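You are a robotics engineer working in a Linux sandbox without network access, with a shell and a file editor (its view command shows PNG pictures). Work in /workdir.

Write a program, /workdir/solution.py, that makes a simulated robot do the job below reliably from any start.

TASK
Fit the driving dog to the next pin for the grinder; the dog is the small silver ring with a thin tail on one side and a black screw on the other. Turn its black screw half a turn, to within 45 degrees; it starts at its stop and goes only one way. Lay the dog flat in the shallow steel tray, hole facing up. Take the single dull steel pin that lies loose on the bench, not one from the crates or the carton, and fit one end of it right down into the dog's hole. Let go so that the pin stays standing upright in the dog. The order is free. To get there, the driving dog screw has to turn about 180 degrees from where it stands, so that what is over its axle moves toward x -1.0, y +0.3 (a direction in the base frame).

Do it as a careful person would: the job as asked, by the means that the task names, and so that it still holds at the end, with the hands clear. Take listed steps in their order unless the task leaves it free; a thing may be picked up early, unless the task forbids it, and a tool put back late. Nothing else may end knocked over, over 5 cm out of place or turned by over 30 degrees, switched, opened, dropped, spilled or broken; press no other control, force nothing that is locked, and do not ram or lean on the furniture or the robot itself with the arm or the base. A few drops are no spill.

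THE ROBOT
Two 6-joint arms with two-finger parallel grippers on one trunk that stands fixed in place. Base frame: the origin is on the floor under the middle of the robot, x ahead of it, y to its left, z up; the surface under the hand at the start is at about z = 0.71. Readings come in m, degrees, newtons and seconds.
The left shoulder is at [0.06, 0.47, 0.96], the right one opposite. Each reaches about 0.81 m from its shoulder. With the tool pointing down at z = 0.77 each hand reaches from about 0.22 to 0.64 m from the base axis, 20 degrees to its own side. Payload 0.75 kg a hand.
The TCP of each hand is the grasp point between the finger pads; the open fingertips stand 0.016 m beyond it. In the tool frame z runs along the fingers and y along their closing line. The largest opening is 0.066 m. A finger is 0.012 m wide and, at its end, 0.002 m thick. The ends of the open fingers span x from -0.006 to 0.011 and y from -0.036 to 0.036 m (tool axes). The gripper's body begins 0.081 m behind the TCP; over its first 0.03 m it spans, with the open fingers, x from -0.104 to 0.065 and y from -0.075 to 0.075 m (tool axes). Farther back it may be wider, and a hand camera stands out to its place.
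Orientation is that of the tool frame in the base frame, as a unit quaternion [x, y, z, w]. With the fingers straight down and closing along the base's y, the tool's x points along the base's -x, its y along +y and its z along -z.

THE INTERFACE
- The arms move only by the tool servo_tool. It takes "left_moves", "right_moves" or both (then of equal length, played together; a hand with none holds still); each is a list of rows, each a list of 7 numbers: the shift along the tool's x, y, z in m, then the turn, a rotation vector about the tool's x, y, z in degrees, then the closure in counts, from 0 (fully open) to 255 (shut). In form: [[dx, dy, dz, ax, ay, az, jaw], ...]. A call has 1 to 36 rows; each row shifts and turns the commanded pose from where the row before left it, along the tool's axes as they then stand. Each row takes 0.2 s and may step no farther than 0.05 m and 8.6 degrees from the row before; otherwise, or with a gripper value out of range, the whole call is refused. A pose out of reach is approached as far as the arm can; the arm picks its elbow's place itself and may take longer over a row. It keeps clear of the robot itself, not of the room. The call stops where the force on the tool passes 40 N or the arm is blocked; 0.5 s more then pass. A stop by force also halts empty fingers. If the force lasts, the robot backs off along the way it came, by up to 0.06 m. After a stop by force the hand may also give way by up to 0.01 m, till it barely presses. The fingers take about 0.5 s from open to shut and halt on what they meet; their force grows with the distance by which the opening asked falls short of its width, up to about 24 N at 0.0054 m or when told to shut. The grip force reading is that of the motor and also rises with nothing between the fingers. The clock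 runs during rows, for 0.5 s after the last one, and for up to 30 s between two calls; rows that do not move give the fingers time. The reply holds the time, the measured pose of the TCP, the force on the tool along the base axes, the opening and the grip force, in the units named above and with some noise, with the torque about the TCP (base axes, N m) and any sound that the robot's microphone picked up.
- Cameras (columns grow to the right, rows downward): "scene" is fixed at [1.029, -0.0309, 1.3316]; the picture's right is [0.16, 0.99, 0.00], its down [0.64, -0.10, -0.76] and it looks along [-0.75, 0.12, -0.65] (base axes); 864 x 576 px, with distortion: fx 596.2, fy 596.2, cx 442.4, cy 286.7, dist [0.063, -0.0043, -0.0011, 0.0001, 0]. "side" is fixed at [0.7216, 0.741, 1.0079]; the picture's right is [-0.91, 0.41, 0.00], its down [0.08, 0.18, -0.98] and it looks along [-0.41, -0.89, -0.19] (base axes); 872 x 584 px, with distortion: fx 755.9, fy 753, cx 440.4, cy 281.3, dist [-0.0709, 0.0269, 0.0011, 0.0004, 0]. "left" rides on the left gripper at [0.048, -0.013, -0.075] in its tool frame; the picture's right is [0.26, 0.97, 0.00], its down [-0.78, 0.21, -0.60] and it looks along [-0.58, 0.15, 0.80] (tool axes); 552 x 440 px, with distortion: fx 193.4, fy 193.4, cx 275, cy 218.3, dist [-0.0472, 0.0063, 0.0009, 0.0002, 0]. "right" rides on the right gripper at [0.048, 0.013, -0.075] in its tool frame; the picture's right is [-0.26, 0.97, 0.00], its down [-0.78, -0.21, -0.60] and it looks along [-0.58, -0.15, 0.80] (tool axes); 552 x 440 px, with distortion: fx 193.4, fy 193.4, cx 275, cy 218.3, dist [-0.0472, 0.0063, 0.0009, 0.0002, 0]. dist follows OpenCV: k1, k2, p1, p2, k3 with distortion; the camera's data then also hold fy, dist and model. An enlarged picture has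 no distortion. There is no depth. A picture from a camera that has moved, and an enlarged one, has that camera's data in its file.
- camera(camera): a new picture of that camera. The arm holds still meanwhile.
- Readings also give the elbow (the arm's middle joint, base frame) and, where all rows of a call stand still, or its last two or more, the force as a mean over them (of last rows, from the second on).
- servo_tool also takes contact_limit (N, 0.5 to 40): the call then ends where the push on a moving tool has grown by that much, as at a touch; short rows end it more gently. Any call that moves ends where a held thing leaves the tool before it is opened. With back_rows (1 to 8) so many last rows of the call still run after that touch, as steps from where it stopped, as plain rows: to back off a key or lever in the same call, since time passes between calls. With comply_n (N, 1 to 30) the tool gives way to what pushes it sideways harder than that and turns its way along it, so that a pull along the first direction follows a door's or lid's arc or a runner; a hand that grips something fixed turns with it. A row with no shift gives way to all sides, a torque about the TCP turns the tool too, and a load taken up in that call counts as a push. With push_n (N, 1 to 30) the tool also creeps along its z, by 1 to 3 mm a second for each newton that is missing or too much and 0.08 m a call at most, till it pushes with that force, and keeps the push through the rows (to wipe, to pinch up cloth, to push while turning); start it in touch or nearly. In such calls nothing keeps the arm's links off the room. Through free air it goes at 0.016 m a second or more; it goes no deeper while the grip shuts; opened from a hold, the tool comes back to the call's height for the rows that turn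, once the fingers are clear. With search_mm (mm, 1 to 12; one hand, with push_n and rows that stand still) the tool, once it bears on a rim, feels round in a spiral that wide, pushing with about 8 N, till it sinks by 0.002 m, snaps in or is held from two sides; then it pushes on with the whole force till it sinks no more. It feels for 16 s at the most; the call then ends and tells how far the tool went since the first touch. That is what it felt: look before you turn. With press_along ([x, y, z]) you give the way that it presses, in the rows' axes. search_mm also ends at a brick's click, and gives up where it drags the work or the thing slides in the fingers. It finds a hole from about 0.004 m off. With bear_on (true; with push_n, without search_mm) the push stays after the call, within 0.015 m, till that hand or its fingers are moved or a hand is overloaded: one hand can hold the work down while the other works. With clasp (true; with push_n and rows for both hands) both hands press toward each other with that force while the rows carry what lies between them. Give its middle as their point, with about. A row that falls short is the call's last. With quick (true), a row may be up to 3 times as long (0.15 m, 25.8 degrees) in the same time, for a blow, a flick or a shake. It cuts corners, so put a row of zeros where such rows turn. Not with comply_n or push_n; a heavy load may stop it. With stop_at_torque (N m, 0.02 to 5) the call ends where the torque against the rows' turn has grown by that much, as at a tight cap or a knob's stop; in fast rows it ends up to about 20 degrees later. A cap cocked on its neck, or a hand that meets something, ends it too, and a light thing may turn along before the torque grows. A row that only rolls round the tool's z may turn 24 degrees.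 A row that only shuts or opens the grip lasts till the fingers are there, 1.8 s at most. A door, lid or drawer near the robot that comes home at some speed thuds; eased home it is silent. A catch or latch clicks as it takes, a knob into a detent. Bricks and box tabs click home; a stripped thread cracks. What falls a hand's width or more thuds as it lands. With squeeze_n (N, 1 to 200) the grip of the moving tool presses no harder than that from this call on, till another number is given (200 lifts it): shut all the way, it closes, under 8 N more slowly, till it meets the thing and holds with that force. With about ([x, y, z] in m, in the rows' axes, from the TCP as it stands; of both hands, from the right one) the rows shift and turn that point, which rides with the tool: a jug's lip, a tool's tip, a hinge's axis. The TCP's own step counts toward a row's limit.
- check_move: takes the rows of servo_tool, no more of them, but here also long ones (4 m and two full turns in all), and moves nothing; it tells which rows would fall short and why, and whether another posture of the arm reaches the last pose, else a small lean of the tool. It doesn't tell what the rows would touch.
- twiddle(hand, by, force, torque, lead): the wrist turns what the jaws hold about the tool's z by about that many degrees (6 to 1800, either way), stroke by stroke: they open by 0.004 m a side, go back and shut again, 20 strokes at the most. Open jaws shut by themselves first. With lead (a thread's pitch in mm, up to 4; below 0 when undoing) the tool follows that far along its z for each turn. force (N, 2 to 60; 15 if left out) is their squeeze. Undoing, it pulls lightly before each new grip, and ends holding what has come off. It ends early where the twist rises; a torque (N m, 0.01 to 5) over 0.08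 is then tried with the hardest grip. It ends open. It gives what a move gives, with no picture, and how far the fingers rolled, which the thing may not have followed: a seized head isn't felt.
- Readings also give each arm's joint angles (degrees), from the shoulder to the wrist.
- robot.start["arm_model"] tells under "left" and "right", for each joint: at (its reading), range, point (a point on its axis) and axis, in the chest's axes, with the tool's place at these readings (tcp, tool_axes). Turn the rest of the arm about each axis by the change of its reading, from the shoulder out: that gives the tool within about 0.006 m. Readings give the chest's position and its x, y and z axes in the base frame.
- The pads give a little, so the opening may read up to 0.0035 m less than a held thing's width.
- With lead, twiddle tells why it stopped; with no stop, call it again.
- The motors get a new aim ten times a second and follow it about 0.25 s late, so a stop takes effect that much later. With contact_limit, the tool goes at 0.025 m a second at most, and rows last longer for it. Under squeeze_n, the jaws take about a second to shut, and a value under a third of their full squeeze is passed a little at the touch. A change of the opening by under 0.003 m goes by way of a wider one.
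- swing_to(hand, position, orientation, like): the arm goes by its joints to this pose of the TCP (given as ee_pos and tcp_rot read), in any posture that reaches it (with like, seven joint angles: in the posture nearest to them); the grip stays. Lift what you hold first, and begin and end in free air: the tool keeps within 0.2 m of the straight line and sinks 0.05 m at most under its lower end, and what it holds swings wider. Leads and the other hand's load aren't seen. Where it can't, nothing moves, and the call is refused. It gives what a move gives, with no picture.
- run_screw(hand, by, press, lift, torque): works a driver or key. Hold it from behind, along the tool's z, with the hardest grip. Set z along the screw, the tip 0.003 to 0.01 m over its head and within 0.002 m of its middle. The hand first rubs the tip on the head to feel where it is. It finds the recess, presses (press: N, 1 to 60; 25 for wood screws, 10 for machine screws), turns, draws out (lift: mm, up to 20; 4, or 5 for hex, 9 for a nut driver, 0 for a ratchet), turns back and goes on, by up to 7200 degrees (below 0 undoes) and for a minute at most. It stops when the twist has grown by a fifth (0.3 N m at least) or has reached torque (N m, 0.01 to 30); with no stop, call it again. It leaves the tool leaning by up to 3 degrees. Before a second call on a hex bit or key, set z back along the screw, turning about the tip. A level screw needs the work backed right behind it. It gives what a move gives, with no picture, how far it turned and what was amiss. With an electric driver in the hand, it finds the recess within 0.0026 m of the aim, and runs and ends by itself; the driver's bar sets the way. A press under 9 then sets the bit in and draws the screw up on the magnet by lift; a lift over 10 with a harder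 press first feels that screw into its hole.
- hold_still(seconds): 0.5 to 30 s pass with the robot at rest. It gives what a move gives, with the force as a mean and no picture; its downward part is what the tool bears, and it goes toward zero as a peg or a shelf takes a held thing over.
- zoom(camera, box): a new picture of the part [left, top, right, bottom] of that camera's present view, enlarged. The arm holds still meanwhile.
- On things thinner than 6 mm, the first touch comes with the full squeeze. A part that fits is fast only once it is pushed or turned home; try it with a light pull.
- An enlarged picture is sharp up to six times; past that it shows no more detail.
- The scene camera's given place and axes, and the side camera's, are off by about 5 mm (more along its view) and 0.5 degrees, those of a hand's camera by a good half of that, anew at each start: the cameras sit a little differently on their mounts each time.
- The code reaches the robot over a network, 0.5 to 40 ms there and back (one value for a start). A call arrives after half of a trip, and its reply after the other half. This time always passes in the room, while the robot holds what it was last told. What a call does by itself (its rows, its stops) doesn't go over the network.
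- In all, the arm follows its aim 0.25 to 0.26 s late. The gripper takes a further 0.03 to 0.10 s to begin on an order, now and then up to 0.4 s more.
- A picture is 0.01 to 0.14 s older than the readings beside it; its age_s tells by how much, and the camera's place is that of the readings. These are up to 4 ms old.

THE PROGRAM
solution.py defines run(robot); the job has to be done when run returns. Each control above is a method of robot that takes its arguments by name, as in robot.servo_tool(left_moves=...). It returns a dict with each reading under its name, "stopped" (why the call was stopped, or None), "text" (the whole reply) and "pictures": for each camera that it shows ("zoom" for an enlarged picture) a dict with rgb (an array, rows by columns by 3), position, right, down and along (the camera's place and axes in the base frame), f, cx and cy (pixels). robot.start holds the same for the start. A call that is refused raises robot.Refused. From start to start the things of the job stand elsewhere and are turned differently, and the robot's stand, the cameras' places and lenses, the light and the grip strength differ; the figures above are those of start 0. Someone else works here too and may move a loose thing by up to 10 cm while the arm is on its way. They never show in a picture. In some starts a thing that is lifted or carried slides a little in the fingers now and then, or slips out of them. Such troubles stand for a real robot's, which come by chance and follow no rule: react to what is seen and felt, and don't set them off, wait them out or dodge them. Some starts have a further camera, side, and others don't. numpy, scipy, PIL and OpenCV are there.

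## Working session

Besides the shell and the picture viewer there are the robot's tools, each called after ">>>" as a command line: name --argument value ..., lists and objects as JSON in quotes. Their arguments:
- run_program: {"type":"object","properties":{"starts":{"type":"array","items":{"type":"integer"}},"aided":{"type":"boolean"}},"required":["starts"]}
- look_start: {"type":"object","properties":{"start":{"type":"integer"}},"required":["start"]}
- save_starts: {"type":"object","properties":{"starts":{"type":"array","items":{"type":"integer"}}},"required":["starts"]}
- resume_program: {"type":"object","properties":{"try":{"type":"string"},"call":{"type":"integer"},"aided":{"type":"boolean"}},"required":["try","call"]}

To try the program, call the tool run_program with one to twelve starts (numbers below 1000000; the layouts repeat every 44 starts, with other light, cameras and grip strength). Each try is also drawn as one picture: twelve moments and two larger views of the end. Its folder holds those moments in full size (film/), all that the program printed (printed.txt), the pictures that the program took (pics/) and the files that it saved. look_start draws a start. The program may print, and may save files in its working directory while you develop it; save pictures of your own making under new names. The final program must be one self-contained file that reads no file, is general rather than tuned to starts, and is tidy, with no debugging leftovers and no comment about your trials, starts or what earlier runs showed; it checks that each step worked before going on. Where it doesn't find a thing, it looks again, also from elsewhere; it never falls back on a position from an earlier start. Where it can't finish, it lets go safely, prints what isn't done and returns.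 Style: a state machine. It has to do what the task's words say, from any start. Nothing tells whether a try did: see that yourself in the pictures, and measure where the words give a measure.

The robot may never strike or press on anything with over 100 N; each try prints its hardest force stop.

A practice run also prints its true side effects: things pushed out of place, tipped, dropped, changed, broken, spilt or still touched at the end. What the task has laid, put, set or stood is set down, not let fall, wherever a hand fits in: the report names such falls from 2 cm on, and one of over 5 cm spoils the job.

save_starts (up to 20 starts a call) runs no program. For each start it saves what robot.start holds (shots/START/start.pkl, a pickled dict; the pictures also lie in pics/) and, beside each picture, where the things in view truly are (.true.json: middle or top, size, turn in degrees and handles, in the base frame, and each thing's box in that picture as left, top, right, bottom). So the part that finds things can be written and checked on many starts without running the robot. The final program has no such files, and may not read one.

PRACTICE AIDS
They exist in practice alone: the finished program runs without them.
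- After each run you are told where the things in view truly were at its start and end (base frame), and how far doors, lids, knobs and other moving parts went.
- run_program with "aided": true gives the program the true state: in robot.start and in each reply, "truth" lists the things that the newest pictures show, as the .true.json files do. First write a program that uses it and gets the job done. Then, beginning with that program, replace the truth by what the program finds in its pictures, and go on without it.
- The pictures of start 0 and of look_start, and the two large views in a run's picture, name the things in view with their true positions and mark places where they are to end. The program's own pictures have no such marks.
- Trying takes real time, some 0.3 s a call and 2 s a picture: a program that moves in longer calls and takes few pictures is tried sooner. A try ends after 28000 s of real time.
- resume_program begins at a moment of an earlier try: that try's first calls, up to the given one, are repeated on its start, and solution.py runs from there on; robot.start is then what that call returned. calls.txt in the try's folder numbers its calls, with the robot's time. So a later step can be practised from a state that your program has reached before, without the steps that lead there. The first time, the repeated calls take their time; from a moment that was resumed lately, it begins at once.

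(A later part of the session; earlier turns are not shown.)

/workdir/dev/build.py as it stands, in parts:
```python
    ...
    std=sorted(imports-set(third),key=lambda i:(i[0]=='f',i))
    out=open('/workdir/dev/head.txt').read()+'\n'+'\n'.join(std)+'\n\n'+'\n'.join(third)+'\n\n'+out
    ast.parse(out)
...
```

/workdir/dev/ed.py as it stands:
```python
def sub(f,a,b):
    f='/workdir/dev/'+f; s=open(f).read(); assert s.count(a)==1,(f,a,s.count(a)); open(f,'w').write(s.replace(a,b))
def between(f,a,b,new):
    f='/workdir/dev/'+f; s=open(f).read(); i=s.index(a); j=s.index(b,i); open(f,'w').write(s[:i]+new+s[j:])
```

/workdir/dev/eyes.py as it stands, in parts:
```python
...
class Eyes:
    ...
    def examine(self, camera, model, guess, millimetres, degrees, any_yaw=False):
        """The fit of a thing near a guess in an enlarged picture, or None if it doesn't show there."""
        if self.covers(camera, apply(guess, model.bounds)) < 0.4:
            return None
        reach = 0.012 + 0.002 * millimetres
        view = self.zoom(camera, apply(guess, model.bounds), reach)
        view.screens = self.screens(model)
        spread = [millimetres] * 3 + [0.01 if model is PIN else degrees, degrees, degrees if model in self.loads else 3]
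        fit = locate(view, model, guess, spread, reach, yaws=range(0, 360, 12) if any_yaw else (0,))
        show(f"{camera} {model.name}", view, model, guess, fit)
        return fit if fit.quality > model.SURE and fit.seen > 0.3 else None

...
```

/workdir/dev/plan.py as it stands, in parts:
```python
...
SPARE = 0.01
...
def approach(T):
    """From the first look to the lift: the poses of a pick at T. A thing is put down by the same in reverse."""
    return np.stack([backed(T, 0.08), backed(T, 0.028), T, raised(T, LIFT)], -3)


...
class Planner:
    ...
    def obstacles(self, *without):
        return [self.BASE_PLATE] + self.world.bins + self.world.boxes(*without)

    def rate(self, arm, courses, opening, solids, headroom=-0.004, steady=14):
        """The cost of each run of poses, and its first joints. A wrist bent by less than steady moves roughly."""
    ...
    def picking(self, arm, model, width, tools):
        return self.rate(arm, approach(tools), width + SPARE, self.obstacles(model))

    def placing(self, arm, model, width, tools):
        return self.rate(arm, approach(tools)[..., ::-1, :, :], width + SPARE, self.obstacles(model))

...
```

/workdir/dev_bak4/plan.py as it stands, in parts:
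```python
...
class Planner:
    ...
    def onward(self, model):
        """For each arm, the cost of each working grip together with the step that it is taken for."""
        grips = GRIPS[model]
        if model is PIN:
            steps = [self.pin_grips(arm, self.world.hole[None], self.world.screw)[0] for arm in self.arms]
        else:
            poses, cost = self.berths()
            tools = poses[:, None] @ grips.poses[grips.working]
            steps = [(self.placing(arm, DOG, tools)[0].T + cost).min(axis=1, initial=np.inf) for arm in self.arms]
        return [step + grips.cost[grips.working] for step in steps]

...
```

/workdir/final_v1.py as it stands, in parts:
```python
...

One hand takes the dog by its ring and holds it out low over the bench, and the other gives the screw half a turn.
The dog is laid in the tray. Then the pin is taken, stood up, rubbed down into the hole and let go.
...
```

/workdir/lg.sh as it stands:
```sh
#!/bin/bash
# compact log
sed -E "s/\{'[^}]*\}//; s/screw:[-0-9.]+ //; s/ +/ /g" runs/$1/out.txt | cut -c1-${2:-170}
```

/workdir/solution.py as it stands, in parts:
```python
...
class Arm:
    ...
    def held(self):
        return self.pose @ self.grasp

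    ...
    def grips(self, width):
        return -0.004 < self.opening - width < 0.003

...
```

```bash
cd /workdir; grep -l BUG runs/050_*/out.txt; grep -H SETBACK runs/050_*/out.txt | cut -c1-200; cp -r dev dev_bak5; ./lg.sh 050_start104 150 | head -120
```

```text
runs/050_start102/out.txt:SETBACK GRIP the dog doesn't show where it was 
runs/050_start104/out.txt:SETBACK GRIP the dog has left the left hand 
runs/050_start104/out.txt:SETBACK RECOVER the left arm was stopped: stopped (left hand): the held thing left the tool; the commanded pose is now the measured one 
runs/050_start110/out.txt:SETBACK GRIP the dog doesn't show where it was 
runs/050_start111/out.txt:SETBACK GRIP the dog doesn't show where it was 
== PREPARE c=0 t=0 {} [0.066, 0.066] 
 [1] fingers q=0.73 seen=0.98 off [ 2. -3.2 4.8 -0.1 -0. 0.1]
 [2] fingers q=0.78 seen=1.00 off [-1.7 -0.5 1.3 -0. 0.1 -0.1]
== SURVEY c=2 t=0 {} [0.066, 0.066] 
 candidate tray 0.64 [508.5 -15. 735. ] 19.5
 [3] scene tray q=0.70 seen=1.00 off [-6.4 1.9 -5.7 -0.3 0.4 1. ]
 sight scene tray [ 0. 0. 5.68 0.31 -0.35 -0. ] 0.3
 candidate dog 0.51 [335.5 -4.5 717. ] -96.0
 [4] scene dog q=0.70 seen=1.00 off [-2.1 0.1 -2. 0.4 -0. 5.5]
 sight scene dog [ 0. 0. 1.87 -0.38 -0.01 -0. ] 0.3
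 candidate pin 0.49 [ 293.5 -167. 716. ] 43.5
 [5] scene pin q=0.53 seen=1.00 off [-0.3 0.2 0.7 0.3 -0.3 0.8]
 sight scene pin [ 0. 0. -0.84 -0.27 0.28 -0. ] 0.2
 [6] left tray q=0.70 seen=0.76 off [-14.1 -15. -4.9 -0.6 1.2 -1.2]
 sight left tray [14.07 14.96 4.94 0.62 -1.23 1.21] 1.6
 [7] right tray q=0.86 seen=0.26 off [ 27.6 12.1 -19.3 0.5 -0.3 -3.2]
== CHOOSE c=8 t=0 [0.066, 0.066] 
== REACH c=8 t=0 [0.066, 0.066] 
 pick left dog True 5.2 [ 44.89 31.16 113.16 -98.8 -27.59 62.19] [ 0.64 0. -0.77] [-33.87 0. 12.07]
 travel right [10. 5. 85. 0. 85. 0.] miss [-0.22 0.21 0.19 -0.01 -0.02 -0.1 ]
 travel left [ 44.89 31.16 113.16 -98.8 -27.59 62.19] miss [-0.01 -0.07 0.06 -0.41 -0.01 0.41]
 [8] left dog q=0.63 seen=1.00 off [ 9.1 -6.3 1.6 -0.2 -1.5 0.5]
 sight left dog [-9.14 6.27 -1.6 0.19 1.46 -0.55] 1.3
== GRIP c=13 t=37 [0.066, 0.066] 
 [9] left dog q=0.68 seen=0.74 off [ 0.4 -1.9 -0.7 -0.7 -0.1 0.1]
 sight left dog [-0.4 1.92 0.7 0.68 0.06 -0.08] 1.5
 at [ 0.11 -0.1 0.09 0.1 0.21 0.09]
SETBACK GRIP the dog has left the left hand 
== RECOVER c=19 t=50 [0.0, 0.066] 
SETBACK RECOVER the left arm was stopped: stopped (left hand): the held thing left the tool; the commanded pose is now the measured one 
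== RECOVER c=20 t=50 [0.0, 0.066] 
== SURVEY c=24 t=56 [0.066, 0.066] 
 candidate dog 0.48 [328. -1.5 717. ] -104.0
 [10] scene dog q=0.70 seen=1.00 off [-1. 0.4 -0.3 -0. -0.1 1.7]
 sight scene dog [ 0. 0. -0.36 0.02 0.13 0. ] 0.0
== CHOOSE c=26 t=56 [0.066, 0.066] 
== REACH c=26 t=56 [0.066, 0.066] 
 pick left dog True 3.8 [ 39.87 34.29 105.95 -112.66 -37.53 62.53] [ 0.64 0. -0.77] [-33.87 0. 12.07]
 travel left [ 39.87 34.29 105.95 -112.66 -37.53 62.53] miss [ 0.05 -0.06 -0.1 -0.22 0.05 0.07]
 [11] left dog q=0.73 seen=1.00 off [-0.1 -1.1 -0.6 -0.4 -0.1 -0.3]
 sight left dog [0.14 1.14 0.62 0.44 0.09 0.26] 0.6
== GRIP c=29 t=65 [0.066, 0.066] 
 [12] left dog q=0.68 seen=0.73 off [-0.2 -0.6 -0.4 -0.5 0.1 -0.1]
 sight left dog [ 0.24 0.6 0.45 0.47 -0.08 0.13] 0.7
 at [0.55 0.38 0.11 0.12 0.13 0.12]
 [13] left dog q=0.64 seen=0.21 off [-0.3 -0.9 0.2 -0.6 0. 0.1]
== CHOOSE c=37 t=79 [0.0054, 0.066] 
== OFFER_SCREW c=37 t=79 [0.0054, 0.066] 
 travel left [ 48.47 46.62 92.1 -79.24 -32.34 50.2 ] miss [ 0.02 -0.07 0.12 0.33 0.02 -0.6 ]
 [14] left dog q=0.69 seen=0.21 off [-0.2 -0.5 0.4 -0.3 -0.3 0. ]
 meeting [359.85 -70.02 779.34] [-0. -0.97 0.26]
== TURN_SCREW c=40 t=84 [0.0054, 0.066] 
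 travel right [ 20.33 40.44 124.32 -74.07 -70.11 14.86] miss [ 0.07 -0.32 0.19 -0.24 0.23 0.14]
 [15] right dog q=0.63 seen=0.96 off [-5.1 -1.1 7.1 1. 2.7 -1.1]
 [16] right dog q=0.66 seen=0.94 off [-0.6 -0.5 -0.1 0.1 -0. -0.1]
 [17] right dog q=0.55 seen=1.00 off [ 0.2 -0.1 0.4 0. -0. 0. ]
 [18] right dog q=0.56 seen=1.00 off [-0.3 -0.1 -0.2 0. -0.1 0. ]
 turned 45.6 0.0112 0.0054 
 turned 90.4 0.0112 0.0054 
 turned 135.1 0.0112 0.0054 
 turned 180.2 0.0112 0.0054 
== CHOOSE c=65 t=145 [0.0054, 0.066] 
== LAY_DOG c=65 t=145 [0.0054, 0.066] 
 travel right [10. 5. 85. 0. 85. 0.] miss [-0.12 0.37 0.01 0.19 -0.07 -0.2 ]
 [19] left dog q=0.68 seen=0.19 off [-0.3 -0.4 0.2 0.2 -0.7 -0.2]
 berth [-52.5 -12. -15. ] -105.0
 travel left [ 43.58 53.14 70.69 -129.37 -32.51 100.84] miss [ 0.03 0.18 -0.09 0.07 -0.09 0.06]
 [20] left tray q=0.56 seen=0.74 off [ 1.3 -1.7 -1.3 0.2 -0.7 0.3]
 sight left tray [-1.29 1.74 1.26 -0.24 0.73 -0.35] 0.5
 [21] left dog q=0.71 seen=0.20 off [-0.6 0.1 0.4 -0.5 1. -0.7]
 [22] left dog q=0.60 seen=0.21 off [-0.1 0.4 0.2 0.7 0.1 0.7]
 put [ 0.86 -0.97 0.94 -0.13 -0.25 -0.04]
 [23] left dog q=0.65 seen=1.00 off [-0.1 0.1 1.3 0.1 -0.2 -0.2]
 sight left dog [ 0.12 -0.11 -1.26 -0.07 0.2 0.23] 0.4
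== CHOOSE c=81 t=174 [0.0656, 0.066] 
== REACH c=81 t=174 [0.0656, 0.066] 
 pick right pin True 5.0 [50.5 37.38 88.89 2.19 75.65 4.71] [-0.37 0. -0.93] [-2.31 0. 10.52]
 travel left [10. 5. 85. 0. 85. 0.] miss [ 0.01 0.06 -0.18 -0.1 0.18 0.3 ]
 travel right [50.5 37.38 88.89 2.19 75.65 4.71] miss [ 0.15 -0.14 0.22 -0.07 -0.26 0.19]
 [24] right pin q=0.69 seen=1.00 off [-3.3 2.2 -1. 1.3 -1.3 -3.2]
 sight right pin [ 3.32 -2.16 0.97 -1.31 1.33 3.22] 1.5
== GRIP c=86 t=190 [0.0656, 0.066] 
 [25] right pin q=0.72 seen=1.00 off [-1.9 -0.2 0. 0.9 -0.9 0.1]
 sight right pin [ 1.91 0.24 -0.02 -0.92 0.94 -0.14] 0.8
 at [ 0.06 0.07 0.38 0.22 -0.03 0.01]
 [26] right pin q=0.69 seen=0.88 off [-0.8 -1.4 -0.3 1.1 -1.2 0.2]
== CHOOSE c=93 t=202 [0.0656, 0.0112] 
== AIM_PIN c=93 t=202 [0.0656, 0.0112] 
 travel right [ 42.25 40.16 116.64 -8.52 -53.28 17.23] miss [-0. -0.02 -0.13 -0.17 0.19 0.07]
 travel left [ 51.41 22.36 100.77 2.32 35.17 -3.76] miss [ 0.12 0.1 -0.19 -0.31 0. 0.36]
 [27] left tray q=0.66 seen=0.84 off [ 1.8 -0.7 -3.7 -0.4 0.1 -0.5]
 sight left tray [-1.83 0.65 3.65 0.4 -0.05 0.48] 0.7
 [28] left dog q=0.61 seen=1.00 off [-0.5 0.9 1. 0.4 -0.2 0.1]
 sight left dog [ 0.47 -0.94 -1.02 -0.42 0.22 -0.1 ] 0.6
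 [29] scene dog q=0.69 seen=1.00 off [-0.1 -0.9 1.3 0. -0.1 -0. ]
 sight scene dog [ 0.1 0.87 -1.34 -0.02 0.08 0.04] 0.4
 [30] right pin q=0.71 seen=0.89 off [ 0.3 0.3 -0.6 0.7 0.1 -0. ]
== LINE_UP c=102 t=220 [0.0656, 0.0112] 
 [31] scene stick q=0.87 seen=0.39 off [ 3. -2.4 -3.1 -1.4 -0.3 -0. ]
 [32] scene ring q=0.71 seen=0.97 off [ 0.6 -0.2 0.9 0. -0.1 0. ]
 [33] left stick q=0.61 seen=0.45 off [ 5.2 -2.4 -3.6 -1.5 0.6 0.2]
 [34] left ring q=0.57 seen=1.00 off [ 0.7 -1.2 -1.2 -0.3 0.2 -0. ]
 gauge [ 4.05 -4.26 22.55] shift [ 4.2 -4.18 -3.26] res [ 0.03 0.32 0.07 -0.45] lean [0.61 1.38] [-0.02 0.02]
 [35] scene stick q=0.82 seen=0.37 off [-0.4 -0.2 -0.1 -0. 0.1 0. ]
 [36] scene ring q=0.71 seen=0.96 off [ 0.4 -0.2 0.7 0. -0.1 -0. ]
 [37] left stick q=0.64 seen=0.39 off [ 0. -0. -0.3 -0.5 0.4 0.1]
 [38] left ring q=0.60 seen=0.97 off [-0.2 0.1 0.2 0.2 -0.2 -0. ]
 [39] right stick q=0.60 seen=0.46 off [ 0.5 -0.2 -0.6 0.8 0.4 0.1]
 [40] right ring q=0.65 seen=0.51 off [-5.2 2.6 4.2 0.5 0.1 0.2]
 gauge [-1.46 3.07 12.89] shift [-0.83 -0.18 -0.07] res [ 0.04 -0.19 0.01 0.06 0.12 0.19] lean [ 0.91 -0.13] [-0.18 -0.1 -0.17]
== ENTER c=109 t=234 [0.0656, 0.0112] 
 hover (-3.0 -0.4 4.3|14 0) 
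 rub -2.5 0 14 (-2.1 0.2 -0.3|14 -0) 
 rub -1.5 0 14 (-1.8 -0.1 -0.3|14 -0) 
 rub -0.5 0 14 (-0.5 -0.8 -2.5|14 0) 
 rub 0.5 0 14 (0.1 0.1 -2.3|14 -0) 
 rub -0.5 1 14 (-0.0 -0.4 -4.4|14 0) 
== SEAT c=116 t=257 [0.0656, 0.0112] 
 rub 0 0 11 (0.3 -0.5 -6.5|11 0) 
 rub 0 0 8 (0.9 -0.2 -7.7|8 0) 
```

```bash
cd /workdir; grep -hE "(left|right) dog q=.*seen=0\.[0-2]" runs/050_*/out.txt | sed -E 's/ +/ /g' | awk '{$1="";print}' | head -80; grep -H "   put " runs/050_*/out.txt | sed -E 's/ +/ /g' | cut -c10-
```

```text
 right dog q=0.76 seen=0.22 off [ 0.8 0.4 -0.4 0.8 0.1 0.2]
 right dog q=0.77 seen=0.22 off [ 0.8 0.6 -0.2 0.7 0.1 0.1]
 right dog q=0.77 seen=0.22 off [ 1. 0.8 -0.4 0.4 0.2 -0.3]
 right dog q=0.75 seen=0.22 off [ 0.9 -1. -0.9 -1.1 -0.5 -0.4]
 right dog q=0.73 seen=0.22 off [ 1.2 -0.6 -0.8 1.1 -0.8 0.2]
 right dog q=0.63 seen=0.24 off [ 1.4 2.5 -0.4 0.8 0.6 0.1]
 right dog q=0.58 seen=0.24 off [-0.6 1.2 0.5 0.6 0.4 0. ]
 right dog q=0.60 seen=0.24 off [-0.5 1.4 0.1 -0.1 -0.1 -0.4]
 right dog q=0.57 seen=0.23 off [ 2. 0.3 -0.7 -0.5 -0.1 0.1]
 right dog q=0.45 seen=0.29 off [-2.6 1.3 1.1 0.1 0.6 -2.4]
 right dog q=0.68 seen=0.17 off [0.5 1.3 0.1 0.4 0.2 0.3]
 right dog q=0.70 seen=0.17 off [ 0.3 1.1 -2.2 -5.1 0.8 0.2]
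 right dog q=0.70 seen=0.16 off [ 0.3 1.4 -2.5 -5.4 1.3 0.3]
 right dog q=0.72 seen=0.17 off [ 1.3 1.1 -3.3 -4.5 3.5 -0.3]
 right dog q=0.64 seen=0.17 off [ 0.4 0. -2.7 -4.4 3.5 -0.1]
 right dog q=0.70 seen=0.20 off [ 0.2 -1. 0.3 -0.1 -0.4 0. ]
 right dog q=0.59 seen=0.20 off [0.4 0.9 0.6 0. 0.2 0.1]
 right dog q=0.70 seen=0.20 off [ 0.7 2.8 0.3 -1.3 1. 0.1]
 right dog q=0.61 seen=0.20 off [ 0.6 2.5 -0.8 -1.2 1. -0.3]
 right dog q=0.56 seen=0.20 off [ 0.7 1. -0.3 -2. -0.5 -0.2]
 left dog q=0.64 seen=0.21 off [-0.3 -0.9 0.2 -0.6 0. 0.1]
 left dog q=0.69 seen=0.21 off [-0.2 -0.5 0.4 -0.3 -0.3 0. ]
 left dog q=0.68 seen=0.19 off [-0.3 -0.4 0.2 0.2 -0.7 -0.2]
 left dog q=0.71 seen=0.20 off [-0.6 0.1 0.4 -0.5 1. -0.7]
 left dog q=0.60 seen=0.21 off [-0.1 0.4 0.2 0.7 0.1 0.7]
 left dog q=0.68 seen=0.22 off [ 0.5 -1.5 0. -0.9 0.1 -0.5]
 left dog q=0.69 seen=0.21 off [ 0.8 -1.1 0.5 -0.8 -0.1 -0.5]
 left dog q=0.71 seen=0.23 off [ 0.7 -0.7 0.4 -1.1 -0.7 -0.5]
 left dog q=0.68 seen=0.22 off [ 0.8 -1.4 -0.1 -0.6 -0.7 -0.2]
 left dog q=0.66 seen=0.22 off [ 0.6 -1.8 -0.1 -0.8 0.1 -0.4]
 right dog q=0.70 seen=0.22 off [0.3 1.1 0.4 0.4 0.8 0.8]
 right dog q=0.65 seen=0.23 off [ 0.6 0.8 0.8 0.3 -0.1 0.6]
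 right dog q=0.69 seen=0.22 off [ 0.7 1.1 0.4 -0.2 -0.2 0.3]
 right dog q=0.62 seen=0.22 off [-0. 2.8 -0.6 1.2 1.1 1. ]
 right dog q=0.57 seen=0.22 off [ 0.3 0.6 0.4 -1.1 0.6 0.2]
 left dog q=0.75 seen=0.17 off [ 0.4 0.8 0.2 0.7 -0.4 -0.3]
 left dog q=0.59 seen=0.14 off [-0.6 -2.4 -1.8 4.1 -0.6 -0.6]
 left dog q=0.67 seen=0.15 off [-0.7 -2.1 -2. 5. -0.1 -0.9]
 left dog q=0.68 seen=0.15 off [-0.3 -1.4 -5.5 7.2 3.1 -0.8]
 left dog q=0.59 seen=0.14 off [ 0.7 -3.1 -5.8 6.4 2.6 -0.3]
 left dog q=0.68 seen=0.23 off [ 1.1 0.5 -0.4 0.3 -0.7 -0.1]
 left dog q=0.65 seen=0.21 off [-0. -0.9 0.2 -0.3 -0.8 0.2]
 left dog q=0.60 seen=0.22 off [-0.2 -0.6 0.2 -0.7 -0.5 -0.2]
 left dog q=0.60 seen=0.21 off [ 1.2 -1.2 -0.6 -1. -0.6 -0.7]
 left dog q=0.61 seen=0.22 off [ 1.3 -1. -0.7 0.1 -1.1 -0.3]
 right dog q=0.58 seen=0.14 off [-0.2 2.2 -0.4 0.5 -0.3 0.4]
 right dog q=0.61 seen=0.16 off [ 1.3 2.7 1.2 1.5 0.2 -0.7]
 right dog q=0.59 seen=0.17 off [ 0.9 0.6 0.6 1.1 0.1 -0.4]
 right dog q=0.70 seen=0.17 off [ 1.1 0.6 0.2 0.8 -0. -0.6]
 right dog q=0.60 seen=0.17 off [ 1.2 0.7 0.2 0.7 0.3 -0.5]
 left dog q=0.75 seen=0.19 off [ 0.9 -0.1 0.2 -0.4 -0.4 -0.1]
 left dog q=0.62 seen=0.21 off [ 0.9 0. 0.3 -0.4 0.7 -0.4]
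 left dog q=0.66 seen=0.21 off [ 0.7 -0. 0.2 -0.7 0.2 -0.6]
 left dog q=0.70 seen=0.20 off [ 2.4 -2. -0.7 0.3 -0. 0.5]
 left dog q=0.70 seen=0.21 off [ 0.4 0.5 0.3 -0.9 0.4 -0.5]
 left dog q=0.68 seen=0.18 off [-0.2 0.2 0.4 0.1 0.3 -0.8]
 left dog q=0.72 seen=0.18 off [-0. 0.3 0.3 0.1 -0. -0.6]
 left dog q=0.73 seen=0.18 off [ 0.2 0.3 0.3 -0. -0. -0.2]
 left dog q=0.69 seen=0.18 off [ 1.8 -1. -0.2 0.6 0.1 0.2]
 left dog q=0.69 seen=0.18 off [-0.7 0.6 0.7 -0.5 -0.3 -0.6]
start100/out.txt: put [ 0.51 0.66 0.93 0.13 -0.08 -0.04]
start101/out.txt: put [ 0.65 -0.12 0.75 0.07 -0.22 0.12]
start102/out.txt: put [ 2.54 2. 4.87 0.58 -0.59 -0.12]
start103/out.txt: put [1.12 1.26 0.22 0.22 0.06 0.1 ]
start103/out.txt: put [1.22 1.28 0.1 0.26 0.03 0.1 ]
start103/out.txt: put [ 0.9 1.78 1.63 0.32 -0.12 -0.08]
start104/out.txt: put [ 0.86 -0.97 0.94 -0.13 -0.25 -0.04]
start105/out.txt: put [-0.1 -0.2 0.42 -0.12 0.15 -0.01]
start105/out.txt: put [ 1.15 -1.24 0.15 -0.36 0.06 0.35]
start106/out.txt: put [ 1.67 1.64 1.07 0.34 -0.17 0.05]
start107/out.txt: put [ 1.43 -1.2 2.36 -0.1 -0.11 0.01]
start108/out.txt: put [ 0.31 0.58 0.36 -0.03 -0.11 0.12]
start108/out.txt: put [ 1.33 -1.47 -0.01 -0.4 -0.31 -0.02]
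start108/out.txt: put [ 0.84 -1.27 0.65 -0.38 -0.34 -0.29]
start109/out.txt: put [ 2.13 0.46 1.37 0.07 -0.62 0. ]
start110/out.txt: put [ 1.89 -0.56 1.17 -0.15 -0.13 0.34]
start111/out.txt: put [ 1. 1.22 0.65 0.33 -0.38 0.09]
start111/out.txt: put [ 1.44 -0.16 1.02 -0.24 -0.17 0.08]
```

```bash
cd /workdir/dev; cat vision.py; cat devtools.py | head -120
```

```text
from shapes import *
from collections import namedtuple

# --------------------------------------------------------------------------- vision

Fit = namedtuple("Fit", "pose quality seen covariance")
DOWNWARD = np.diag([1., -1, -1])
BINS = 12
BENCH, STAND_FRONT = 0.71, 0.175
BROAD, NARROW = (6, 4, 3, 2, 1.5, 1, 0.8), (2, 1.5, 1.2, 1, 0.8)


class View:
    """A picture with its camera, and the solids known to stand in the camera's way."""

    def __init__(self, image, frame, focus, centre, lens=(0, 0, 0, 0, 0), screens=()):
        self.image, self.frame, self.lens, self.screens = image, frame, lens, list(screens)
        self.focus, self.centre = np.asarray(focus, float), np.asarray(centre, float)
        self.size = np.array(image.shape[1::-1])
        self.slopes = {}

    @classmethod
    def of(cls, picture):
        axes = Rotation.from_matrix(np.column_stack([picture[k] for k in ("right", "down", "along")])).as_matrix()
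        return cls(np.asarray(picture["rgb"], np.float32), pose(picture["position"], axes),
                   (picture["f"], picture.get("fy", picture["f"])), (picture["cx"], picture["cy"]),
                   picture.get("dist", (0, 0, 0, 0, 0)))

    @property
    def eye(self):
        return self.frame[:3, 3]

    def project(self, points):
        local = (points - self.eye) @ self.frame[:3, :3]
        x, y = np.moveaxis(local[..., :2] / np.maximum(local[..., 2:], 1e-3), -1, 0)
        k1, k2, p1, p2, k3 = self.lens
        r = np.minimum(x * x + y * y, 4)
        gain = 1 + r * (k1 + r * (k2 + r * k3)) + 2 * p1 * np.clip(y, -2, 2) + 2 * p2 * np.clip(x, -2, 2)
        return np.stack([x * gain + p2 * r, y * gain + p1 * r], -1) * self.focus + self.centre

    def holds(self, pixels, border=3):
        return ((pixels > border) & (pixels < self.size - 1 - border)).all(axis=-1)

    def flattened(self, axes, middle, half, step):
        """The picture redrawn on the plane through a point, at so many metres a pixel."""
        half = np.ceil(np.asarray(half) / step)
        grid = np.stack(np.meshgrid(np.arange(-half[0], half[0] + 1), np.arange(-half[1], half[1] + 1)), -1)
        source = self.project(middle + step * grid @ axes[:, :2].T).astype(np.float32)
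        shrink = step * self.focus[0] / np.linalg.norm(middle - self.eye)
        image = cv2.GaussianBlur(self.image, (0, 0), max(0.3, 0.4 * shrink))
        local = (middle - self.eye) @ axes
        return View(cv2.remap(image, source, None, cv2.INTER_CUBIC, borderMode=cv2.BORDER_REPLICATE),
                    pose(self.eye, axes), [local[2] / step] * 2, half - local[:2] / step, screens=self.screens)

    def from_above(self, height, step):
        return self.flattened(DOWNWARD, np.array([0.47, 0, BENCH + height]), (0.45, 0.8), step)

    def slope(self, blur):
        """The picture's gradients, in units of what a plain surface shows."""
        if blur not in self.slopes:
            image = cv2.GaussianBlur(self.image, (0, 0), blur)
            gx, gy = (cv2.Scharr(image, -1, *order) / 32 for order in ((1, 0), (0, 1)))
            plain = np.percentile(np.sqrt((gx[::3, ::3] ** 2 + gy[::3, ::3] ** 2).sum(-1)), 35) + 0.25
            self.slopes[blur] = gx / plain, gy / plain
        return self.slopes[blur]

    def edge_maps(self):
        """For each direction, how surely an edge facing that way passes each pixel."""
        gx, gy = self.slope(0.8)
        maps = []
        for phase in np.arange(BINS) * np.pi / BINS:
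            c, s = math.cos(phase), math.sin(phase)
            across = contrast(gx, gy, c, s)
            beside = [cv2.warpAffine(across, np.float32([[1, 0, k * c], [0, 1, k * s]]), across.shape[::-1])
                      for k in (-1, 1)]
            ridge = certainty(across) * (across > 0.9 * np.maximum(*beside))
            ridge = cv2.dilate(ridge, cv2.getStructuringElement(cv2.MORPH_CROSS, (3, 3)))
            maps.append(cv2.GaussianBlur(ridge, (0, 0), 0.9))
        return maps

    def outline(self, model, T):
        """A model's visible edge samples: own points, pixels and normals, and the share not screened off."""
        eye = apply(inv(T), self.eye)
        edges = model.edges(eye)
        for solid in model.solids:
            edges = edges[~solid.hides(eye, edges[:, :3])]
        points = apply(T, edges[:, :3])
        pixels = self.project(points)
        free = self.holds(pixels)
        for solid in self.screens:
            free &= ~solid.hides(self.eye, points)
        along = unit(self.project(points + 1e-4 * edges[:, 3:] @ T[:3, :3].T) - pixels)
        return edges[free, :3], pixels[free], along[free, ::-1] * (1, -1), free.mean()

    def crossings(self, pixels, normals, reach, blur):
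        """Where edges cross each normal within reach, and how surely; soft ones, like shadows, count little."""
        steps = np.arange(-reach - 2, reach + 3, dtype=float)
        line = pixels[:, None] + steps[:, None] * normals[:, None]
        aside = blur * 2 * normals[:, None, ::-1] * (1, -1)
        lines = [(line + k * aside).astype(np.float32) for k in (-1, 0, 1)]
        gx, gy = (sum(cv2.remap(g, each, None, cv2.INTER_CUBIC) for each in lines) / 3 for g in self.slope(blur))
        profile = contrast(gx, gy, normals[:, 0, None, None], normals[:, 1, None, None])
        early, before, here, after, late = (profile[:, k:k + 2 * reach + 1] for k in range(5))
        peak = (here > before) & (here >= after)
        where = steps[2:-2] + peak * 0.5 * (after - before) / np.maximum(2 * here - before - after, 1e-6)
        return where, peak * certainty(1.3 * (here - np.minimum(early, late)))


def contrast(gx, gy, c, s):
    across, along = (np.sqrt(np.einsum("...k,...k", g, g)) for g in (gx * c + gy * s, gy * c - gx * s))
    return np.maximum(across - along, 0) * (along < 0.5 * across)


def certainty(strength):
    return strength ** 2 / (strength ** 2 + 7)


def search(view, model, guesses, reach, keep, crowding=0.0):
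    """Slide each guess over a flattened view; the best-matching poses with their scores."""
    step = ((guesses[0][:3, 3] - view.eye) @ view.frame[:3, 2]) / view.focus[0]
    r = int(np.ceil(reach / step))
    maps = [np.pad(m, r) for m in view.edge_maps()]
    clutter = np.max(maps, axis=0)
    found = []
    for T in guesses:
        points, pixels, normals, seen = view.outline(model, T)
        weights = model.weights(points).astype(np.float32)
        if (weights > 0).sum() < 12:
            continue
        bins = np.round(np.arctan2(normals[:, 1], normals[:, 0]) * BINS / np.pi).astype(int) % BINS
        score = np.zeros((2 * r + 1, 2 * r + 1), np.float32)
        for (u, v), k, weight in zip(np.round(pixels).astype(int), bins, weights):
            score += weight * maps[k][v:v + 2 * r + 1, u:u + 2 * r + 1]
        score *= seen ** 0.3 / (weights > 0).sum()
        if crowding:
            halo = view.project(apply(T, model.halo))
            for u, v in np.round(halo[view.holds(halo)]).astype(int):
                score -= crowding / len(halo) * clutter[v:v + 2 * r + 1, u:u + 2 * r + 1]
        _, best, _, where = cv2.minMaxLoc(score)
        depth = (T[:3, 3] - view.eye) @ view.frame[:3, 2]
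        found.append((best, pose(view.frame[:3, :2] @ (np.array(where) - r) * depth / view.focus[0]) @ T))
    return sorted(found, key=lambda item: -item[0])[:keep]


def refine(view, model, T, prior, spread, widths):
    """Pull a pose onto the picture's edges. The spread (mm and degrees, own axes) ties it to the prior."""
    tie = 1 / np.asarray(spread, float) ** 2
    nudges = [pose(1e-4 * e) for e in np.eye(3)] + [turn(0.1 * e) for e in np.eye(3)]
    for width in widths:
        points, pixels, normals, seen = view.outline(model, T)
        if len(points) < 12:
            return Fit(T, 0.0, seen, np.diag(1 / tie))
        where, sure = view.crossings(pixels, normals, int(2.5 * width + 1), 1.8 if width > 2 else 1.0)
        J = np.column_stack([10 * ((view.project(apply(T @ n, points)) - pixels) * normals).sum(1) for n in nudges])
        away = offset(np.eye(4), inv(prior) @ T)
        step = np.zeros(6)
        for _ in range(4):
            pull = sure * np.exp(-0.5 * ((where - (J @ step)[:, None]) / width) ** 2)
            support = pull.max(axis=1)
            pull = pull ** 2 / ((pull ** 2).sum(axis=1, keepdims=True) + 0.08) / (1 + width ** 2)
            pull[model.weights(points) < 0] = 0
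            covariance = np.linalg.inv((J.T * pull.sum(1)) @ J + np.diag(tie))
            step = covariance @ (J.T @ (pull * where).sum(1) - tie * away)
        T = T @ pose(step[:3] / 1000) @ turn(step[3:])
    to_base = np.kron(np.eye(2), T[:3, :3])
    return Fit(T, float(model.merit(points, support)), seen, to_base @ covariance @ to_base.T)


def locate(view, model, guess, spread, reach, yaws=(0,)):
    """Find a model within reach of a guess."""
    middle = guess[:3, 3]
    ray = unit(middle - view.eye)
    axes = (swing(view.frame[:3, 2], ray) @ view.frame)[:3, :3]
    size = np.linalg.norm(model.bounds, axis=1).max()
    coarse = view.flattened(axes, middle, [1.5 * size + reach] * 2, max(size / 110, reach / 120))
    scatter = np.random.default_rng(0).uniform(-1.6, 1.6, (180 // len(yaws), 6)) * spread
    scatter[0] = 0
    guesses = [pose(ray * (ray @ guess[:3, :3] @ d[:3]) / 1000) @ guess @ turn(yaw * EZ) @ turn(d[3:])
               for yaw in yaws for d in scatter]

    def best_from(starts):
        priors = [guess @ turn(heading((inv(guess) @ T)[:3, 0]) * EZ) if len(yaws) > 1 else guess for T in starts]
        fits = [refine(view, model, T, prior, spread, widths)
                for T, prior in zip(starts, priors) for widths in (BROAD, NARROW)]
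        return max(fits, key=lambda fit: fit.quality * fit.seen ** 0.2)

    fit = best_from([guess] + [T for _, T in search(coarse, model, guesses, reach, 4)])
    for _ in range(3):
        T, quality = fit.pose, fit.quality
        shaken = [T @ turn(sign * min(spread[k], 2) * np.eye(3)[k - 3]) for k in (4, 5) for sign in (-1, 1)]
        shaken += [turn(degrees * ray, apply(T, end * EX)) @ T for degrees in (-1, 1) for end in (-size, size)]
        shaken += [pose(aside * unit(np.cross(ray, T[:3, 0]))) @ T for aside in (-0.0036, -0.0018, 0.0018, 0.0036)]
        shaken += [pose(sign * 0.025 * (middle - view.eye)) @ T for sign in (-1, 0, 1)]
        fit = best_from(shaken + [pose(T[:3, 3], guess[:3, :3])] + [T @ turn(180 * EZ)] * (len(yaws) > 1))
        if fit.quality < quality + 0.02:
            break
    return fit


def candidates(view, model, count=4):
    """The likeliest separate places of a thing lying on the bench, with their scores."""
    places = corners((0.25, 0.45, 0.65), np.arange(-0.4, 0.5, 0.2), [BENCH + model.REST])
    guesses = [flat(*place, yaw) for place in places for yaw in np.arange(0, model.period, model.yaw_step)]
    level = view.from_above(model.REST, 0.0015)
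    level.screens = []
    chosen = []
    for score, T in search(level, model, guesses, 0.1, 400, crowding=0.8):
        apart = all(gap(T, other)[0] > 0.04 for _, other in chosen)
        if apart and T[0, 3] > STAND_FRONT + 0.03 and view.outline(model, T)[3] > 0.6:
            chosen.append((score, T))
        if len(chosen) == count:
            break
    return chosen


def red_bins(view):
    """Boxes round whatever is red and stands tall on the bench."""
    step, red = 0.005, True
    for height in (0.075, 0.01):
        level = view.from_above(height, step)
        red = red & (level.image[..., 0] > 12 + 1.8 * level.image[..., 1:].max(axis=-1))
    boxes = []
    for outline in cv2.findContours(red.astype(np.uint8), cv2.RETR_EXTERNAL, cv2.CHAIN_APPROX_SIMPLE)[0]:
        if cv2.contourArea(outline) * step ** 2 > 0.002:
            ground = level.eye[:2] + (outline[:, 0] - level.centre) * (step, -step)
            (x, y), (long, wide), yaw = cv2.minAreaRect(ground.astype(np.float32))
            box = Solid.box((-long / 2, long / 2), (-wide / 2, wide / 2), (0, 0.12))
            boxes.append(box.grown(0.012).moved(flat(x, y, BENCH, yaw)))
    return boxes


def consensus(facts):
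    """The point that agrees best with planes (normal, distance, error), paying little heed to those that stand out."""
    normals, values, errors = facts[:, :3], facts[:, 3], facts[:, 4]
    weights = 1 / errors
    for tolerance in np.geomspace(40, 2, 12):
        point = np.linalg.lstsq(normals * weights[:, None], values * weights, rcond=None)[0]
        weights = 1 / np.hypot(errors, (normals @ point - values) / tolerance)
    return point
# development aids; stripped from the final program
import os as _os, pickle as _pickle
np.set_printoptions(precision=2, suppress=True, linewidth=200)
_out = None
_count = [0]


def trace(*a):
    global _out
    if _os.path.basename(_os.getcwd()) == "dev":
        return
    if _out is None:
        _out = open("out.txt", "w", buffering=1)
    print(*a, file=_out)


def truth_poses(things):
    T = {}
    things = {t["name"] + ("" if "centre" in t else "_top"): t for t in things or []}
    if "driving dog" in things:
        t = things["driving dog"]
        T["dog"] = flat(*t["centre"], t["yaw"]) @ pose((0.0165, 0, 0))
    if "unground steel pin" in things:
        t = things["unground steel pin"]
        T["pin"] = flat(*t["centre"], t["yaw"])
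    if "steel tray" in things:
        t = things["steel tray"]
        T["tray"] = flat(*t["centre"][:2], 0.735, t["yaw"])
    return T


def truth_text(things):
    return " ".join(f"{t['name'].split()[-1]}:{t.get('now', '')}" + (f"{t['centre']},y{t['yaw']},t{t['tilt']},{t['foot_top_z'][0]}" if "yaw" in t else "")
                    for t in things or [] if t["name"] in ("driving dog", "driving dog screw", "unground steel pin"))


def show(tag, view, model, guess, fit):
    _count[0] += 1
    _os.makedirs("v", exist_ok=True)
    name = f"v/{_count[0]:03d}_{tag.replace(' ', '_')}"
    trace(f"  [{_count[0]}] {tag} q={fit.quality:.2f} seen={fit.seen:.2f} off", offset(guess, fit.pose).round(1))
    im = (255 * (np.clip(view.image[..., ::-1], 0, 255) / 255.) ** 0.7).astype(np.uint8).copy()
    for p in view.outline(model, fit.pose)[1]:
        cv2.circle(im, tuple(int(x) for x in np.round(p * 16)), 14, (0, 0, 255), -1, cv2.LINE_AA, 4)
    cv2.imwrite(name + ".jpg", im)
    _pickle.dump(dict(png=cv2.imencode(".png", view.image.astype(np.uint8))[1], frame=view.frame, focus=view.focus, centre=view.centre,
                      lens=view.lens, screens=[s.planes for s in view.screens], guess=guess, fit=tuple(fit),
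                      truth=getattr(view, "truth", None)), open(name + ".pkl", "wb"))


_dev = dict(calls=0, robot=None, stop=None)


class _Counted:
    def __init__(self, robot):
        self._robot, self.start, self.Refused = robot, robot.start, robot.Refused

    def __getattr__(self, name):
        def call(**k):
            _dev["calls"] += 1
            return getattr(self._robot, name)(**k)
        return call


def _named():
    n = {k: v for k, v in globals().items() if isinstance(v, type) and v.__module__ == __name__ or k in ("DOG", "PIN", "TRAY", "Pick", "Fit", "Choice")}
    n.update(robot=_dev["robot"], Refused=_dev["robot"].Refused)
    return n


def _checkpoint(job, state):
    names = {id(v): k for k, v in _named().items()}
    class P(_pickle.Pickler):
        def persistent_id(self, o):
            return names.get(id(o))
    _os.makedirs("ck", exist_ok=True)
    for v in job.eyes.wide.values():
        v.image, v.slopes = None, {}
    with open(f"ck/{_dev['calls']:04d}_{state.name}.pkl", "wb") as f:
        P(f).dump((job, state.name, _count[0], _dev["calls"]))


def _restore(data):
    import io
    names = _named()
    class U(_pickle.Unpickler):
        def persistent_load(self, k):
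            return names[k]
    job, state, _count[0], _dev["calls"] = U(io.BytesIO(data)).load()
    return job, State[state]


def report(job, state):
    _checkpoint(job, state)
    if state.name == _dev["stop"]:
        raise StopIteration
    r = job.arms["left"].reply
    trace(f"== {state.name} c={_dev['calls']} t={r['time']:.0f}", {m.name: (1000 * T[:3, 3]).round().tolist() + [round(heading(T[:3, 0]))] for m, T in job.world.resting.items()},
          [a.opening for a in job.arms.values()], truth_text(r.get("truth")))
    if state.name in ("FINISH", "GIVE_UP"):
        trace("bias", [a.chain.bias for a in job.arms.values()], job.world.bench)


_sights = []


def record(world, camera, model, fit):
    arm = world.arms.get(camera)
    r = world.arms["left"].reply
    _sights.append(dict(camera=camera, model=model.name, rel=inv(world.camera(camera)) @ fit.pose, q=fit.quality, seen=fit.seen, cov=fit.covariance,
                        joints=arm and arm.joints.copy(), mount=arm and arm.mount.copy(), load=arm and arm.load and arm.load.name,
                        truth=truth_poses(r.get("truth")).get(model.name), n=_count[0]))
    _pickle.dump(_sights, open("sights.pkl", "wb"))


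_moves = []


def _move(arm, began, stations, ways, aims, free):
    _moves.append(dict(side=arm.side, began=began, goal=stations[-1], n=len(stations), way=ways[-1], aim=aims[-1], got=arm.joints.copy(), free=free,
```

```bash
cd /workdir/dev; python3 - <<'E'
from ed import *
sub('eyes.py','''        return fit if fit.quality > model.SURE and fit.seen > 0.3 else None''','''        behind_fingers = camera in self.arms and self.arms[camera].load is model
        return fit if fit.quality > model.SURE and fit.seen > (0.1 if behind_fingers else 0.3) else None''')
sub('plan.py','''        return self.rate(arm, approach(tools)[..., ::-1, :, :], width + SPARE, self.obstacles(model))''','''        return self.rate(arm, approach(tools)[..., ::-1, :, :], width + SPARE, self.obstacles(model), -0.008)''')
sub('head.txt','takes the dog by its ring','takes the dog by its tail')
E
python3 build.py final; awk 'length>120{print FILENAME":"FNR": "$0}' ../solution.py; wc ../solution.py
```

```text
../solution.py:1047:     """The tool's poses in a lying thing's frame, with the fingertips just off the ground; and the same once it is held."""
../solution.py:1056: # Working grips suit the job's next step. The dog is held by its tail, as fingers that slide off its ring set it spinning.
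../solution.py:1074:         for end, tilt, lean, along in product((0, 180), (-30, -15, 0, 15, 30, 45, 55), range(-24, 25, 8), (-0.05, -0.025, 0, 0.025, 0.05))])],
../solution.py:1209:         after = [(self.picking(arm, model, grips.width, poses[:, None] @ grips.poses)[0] + grips.cost + steps).min(axis=1)
 1721 10106 84111 ../solution.py
```

```bash
cd /workdir/dev; python3 - <<'E'
from ed import *
sub('plan.py','''    """The tool's poses in a lying thing's frame, with the fingertips just off the ground; and the same once it is held."""''','''    """The tool's poses on a lying thing, with the fingertips just off the ground; and the same once it is held."""''')
sub('plan.py','''# Working grips suit the job's next step. The dog is held by its tail, as fingers that slide off its ring set it spinning.''','''# Working grips suit the job's next step; shifting grips only serve to put a thing where one of those can be had.
# The dog is best held by its tail: pads that slide off the round ring would flick it away.''')
sub('plan.py','''        for end, tilt, lean, along in product((0, 180), (-30, -15, 0, 15, 30, 45, 55), range(-24, 25, 8), (-0.05, -0.025, 0, 0.025, 0.05))])],''','''        for end, tilt, lean, along in product((0, 180), (-30, -15, 0, 15, 30, 45, 55), range(-24, 25, 8),
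                                              (-0.05, -0.025, 0, 0.025, 0.05))])],''')
sub('plan.py','''        after = [(self.picking(arm, model, grips.width, poses[:, None] @ grips.poses)[0] + grips.cost + steps).min(axis=1)
''','''        tools = poses[:, None] @ grips.poses
        after = [(self.picking(arm, model, grips.width, tools)[0] + grips.cost + steps).min(axis=1)
''')
E
python3 build.py final; awk 'length>120{print FILENAME":"FNR": "$0}' ../solution.py; cp ../solution.py ../final_v2.py; python3 build.py
```

```text
(no output)
```

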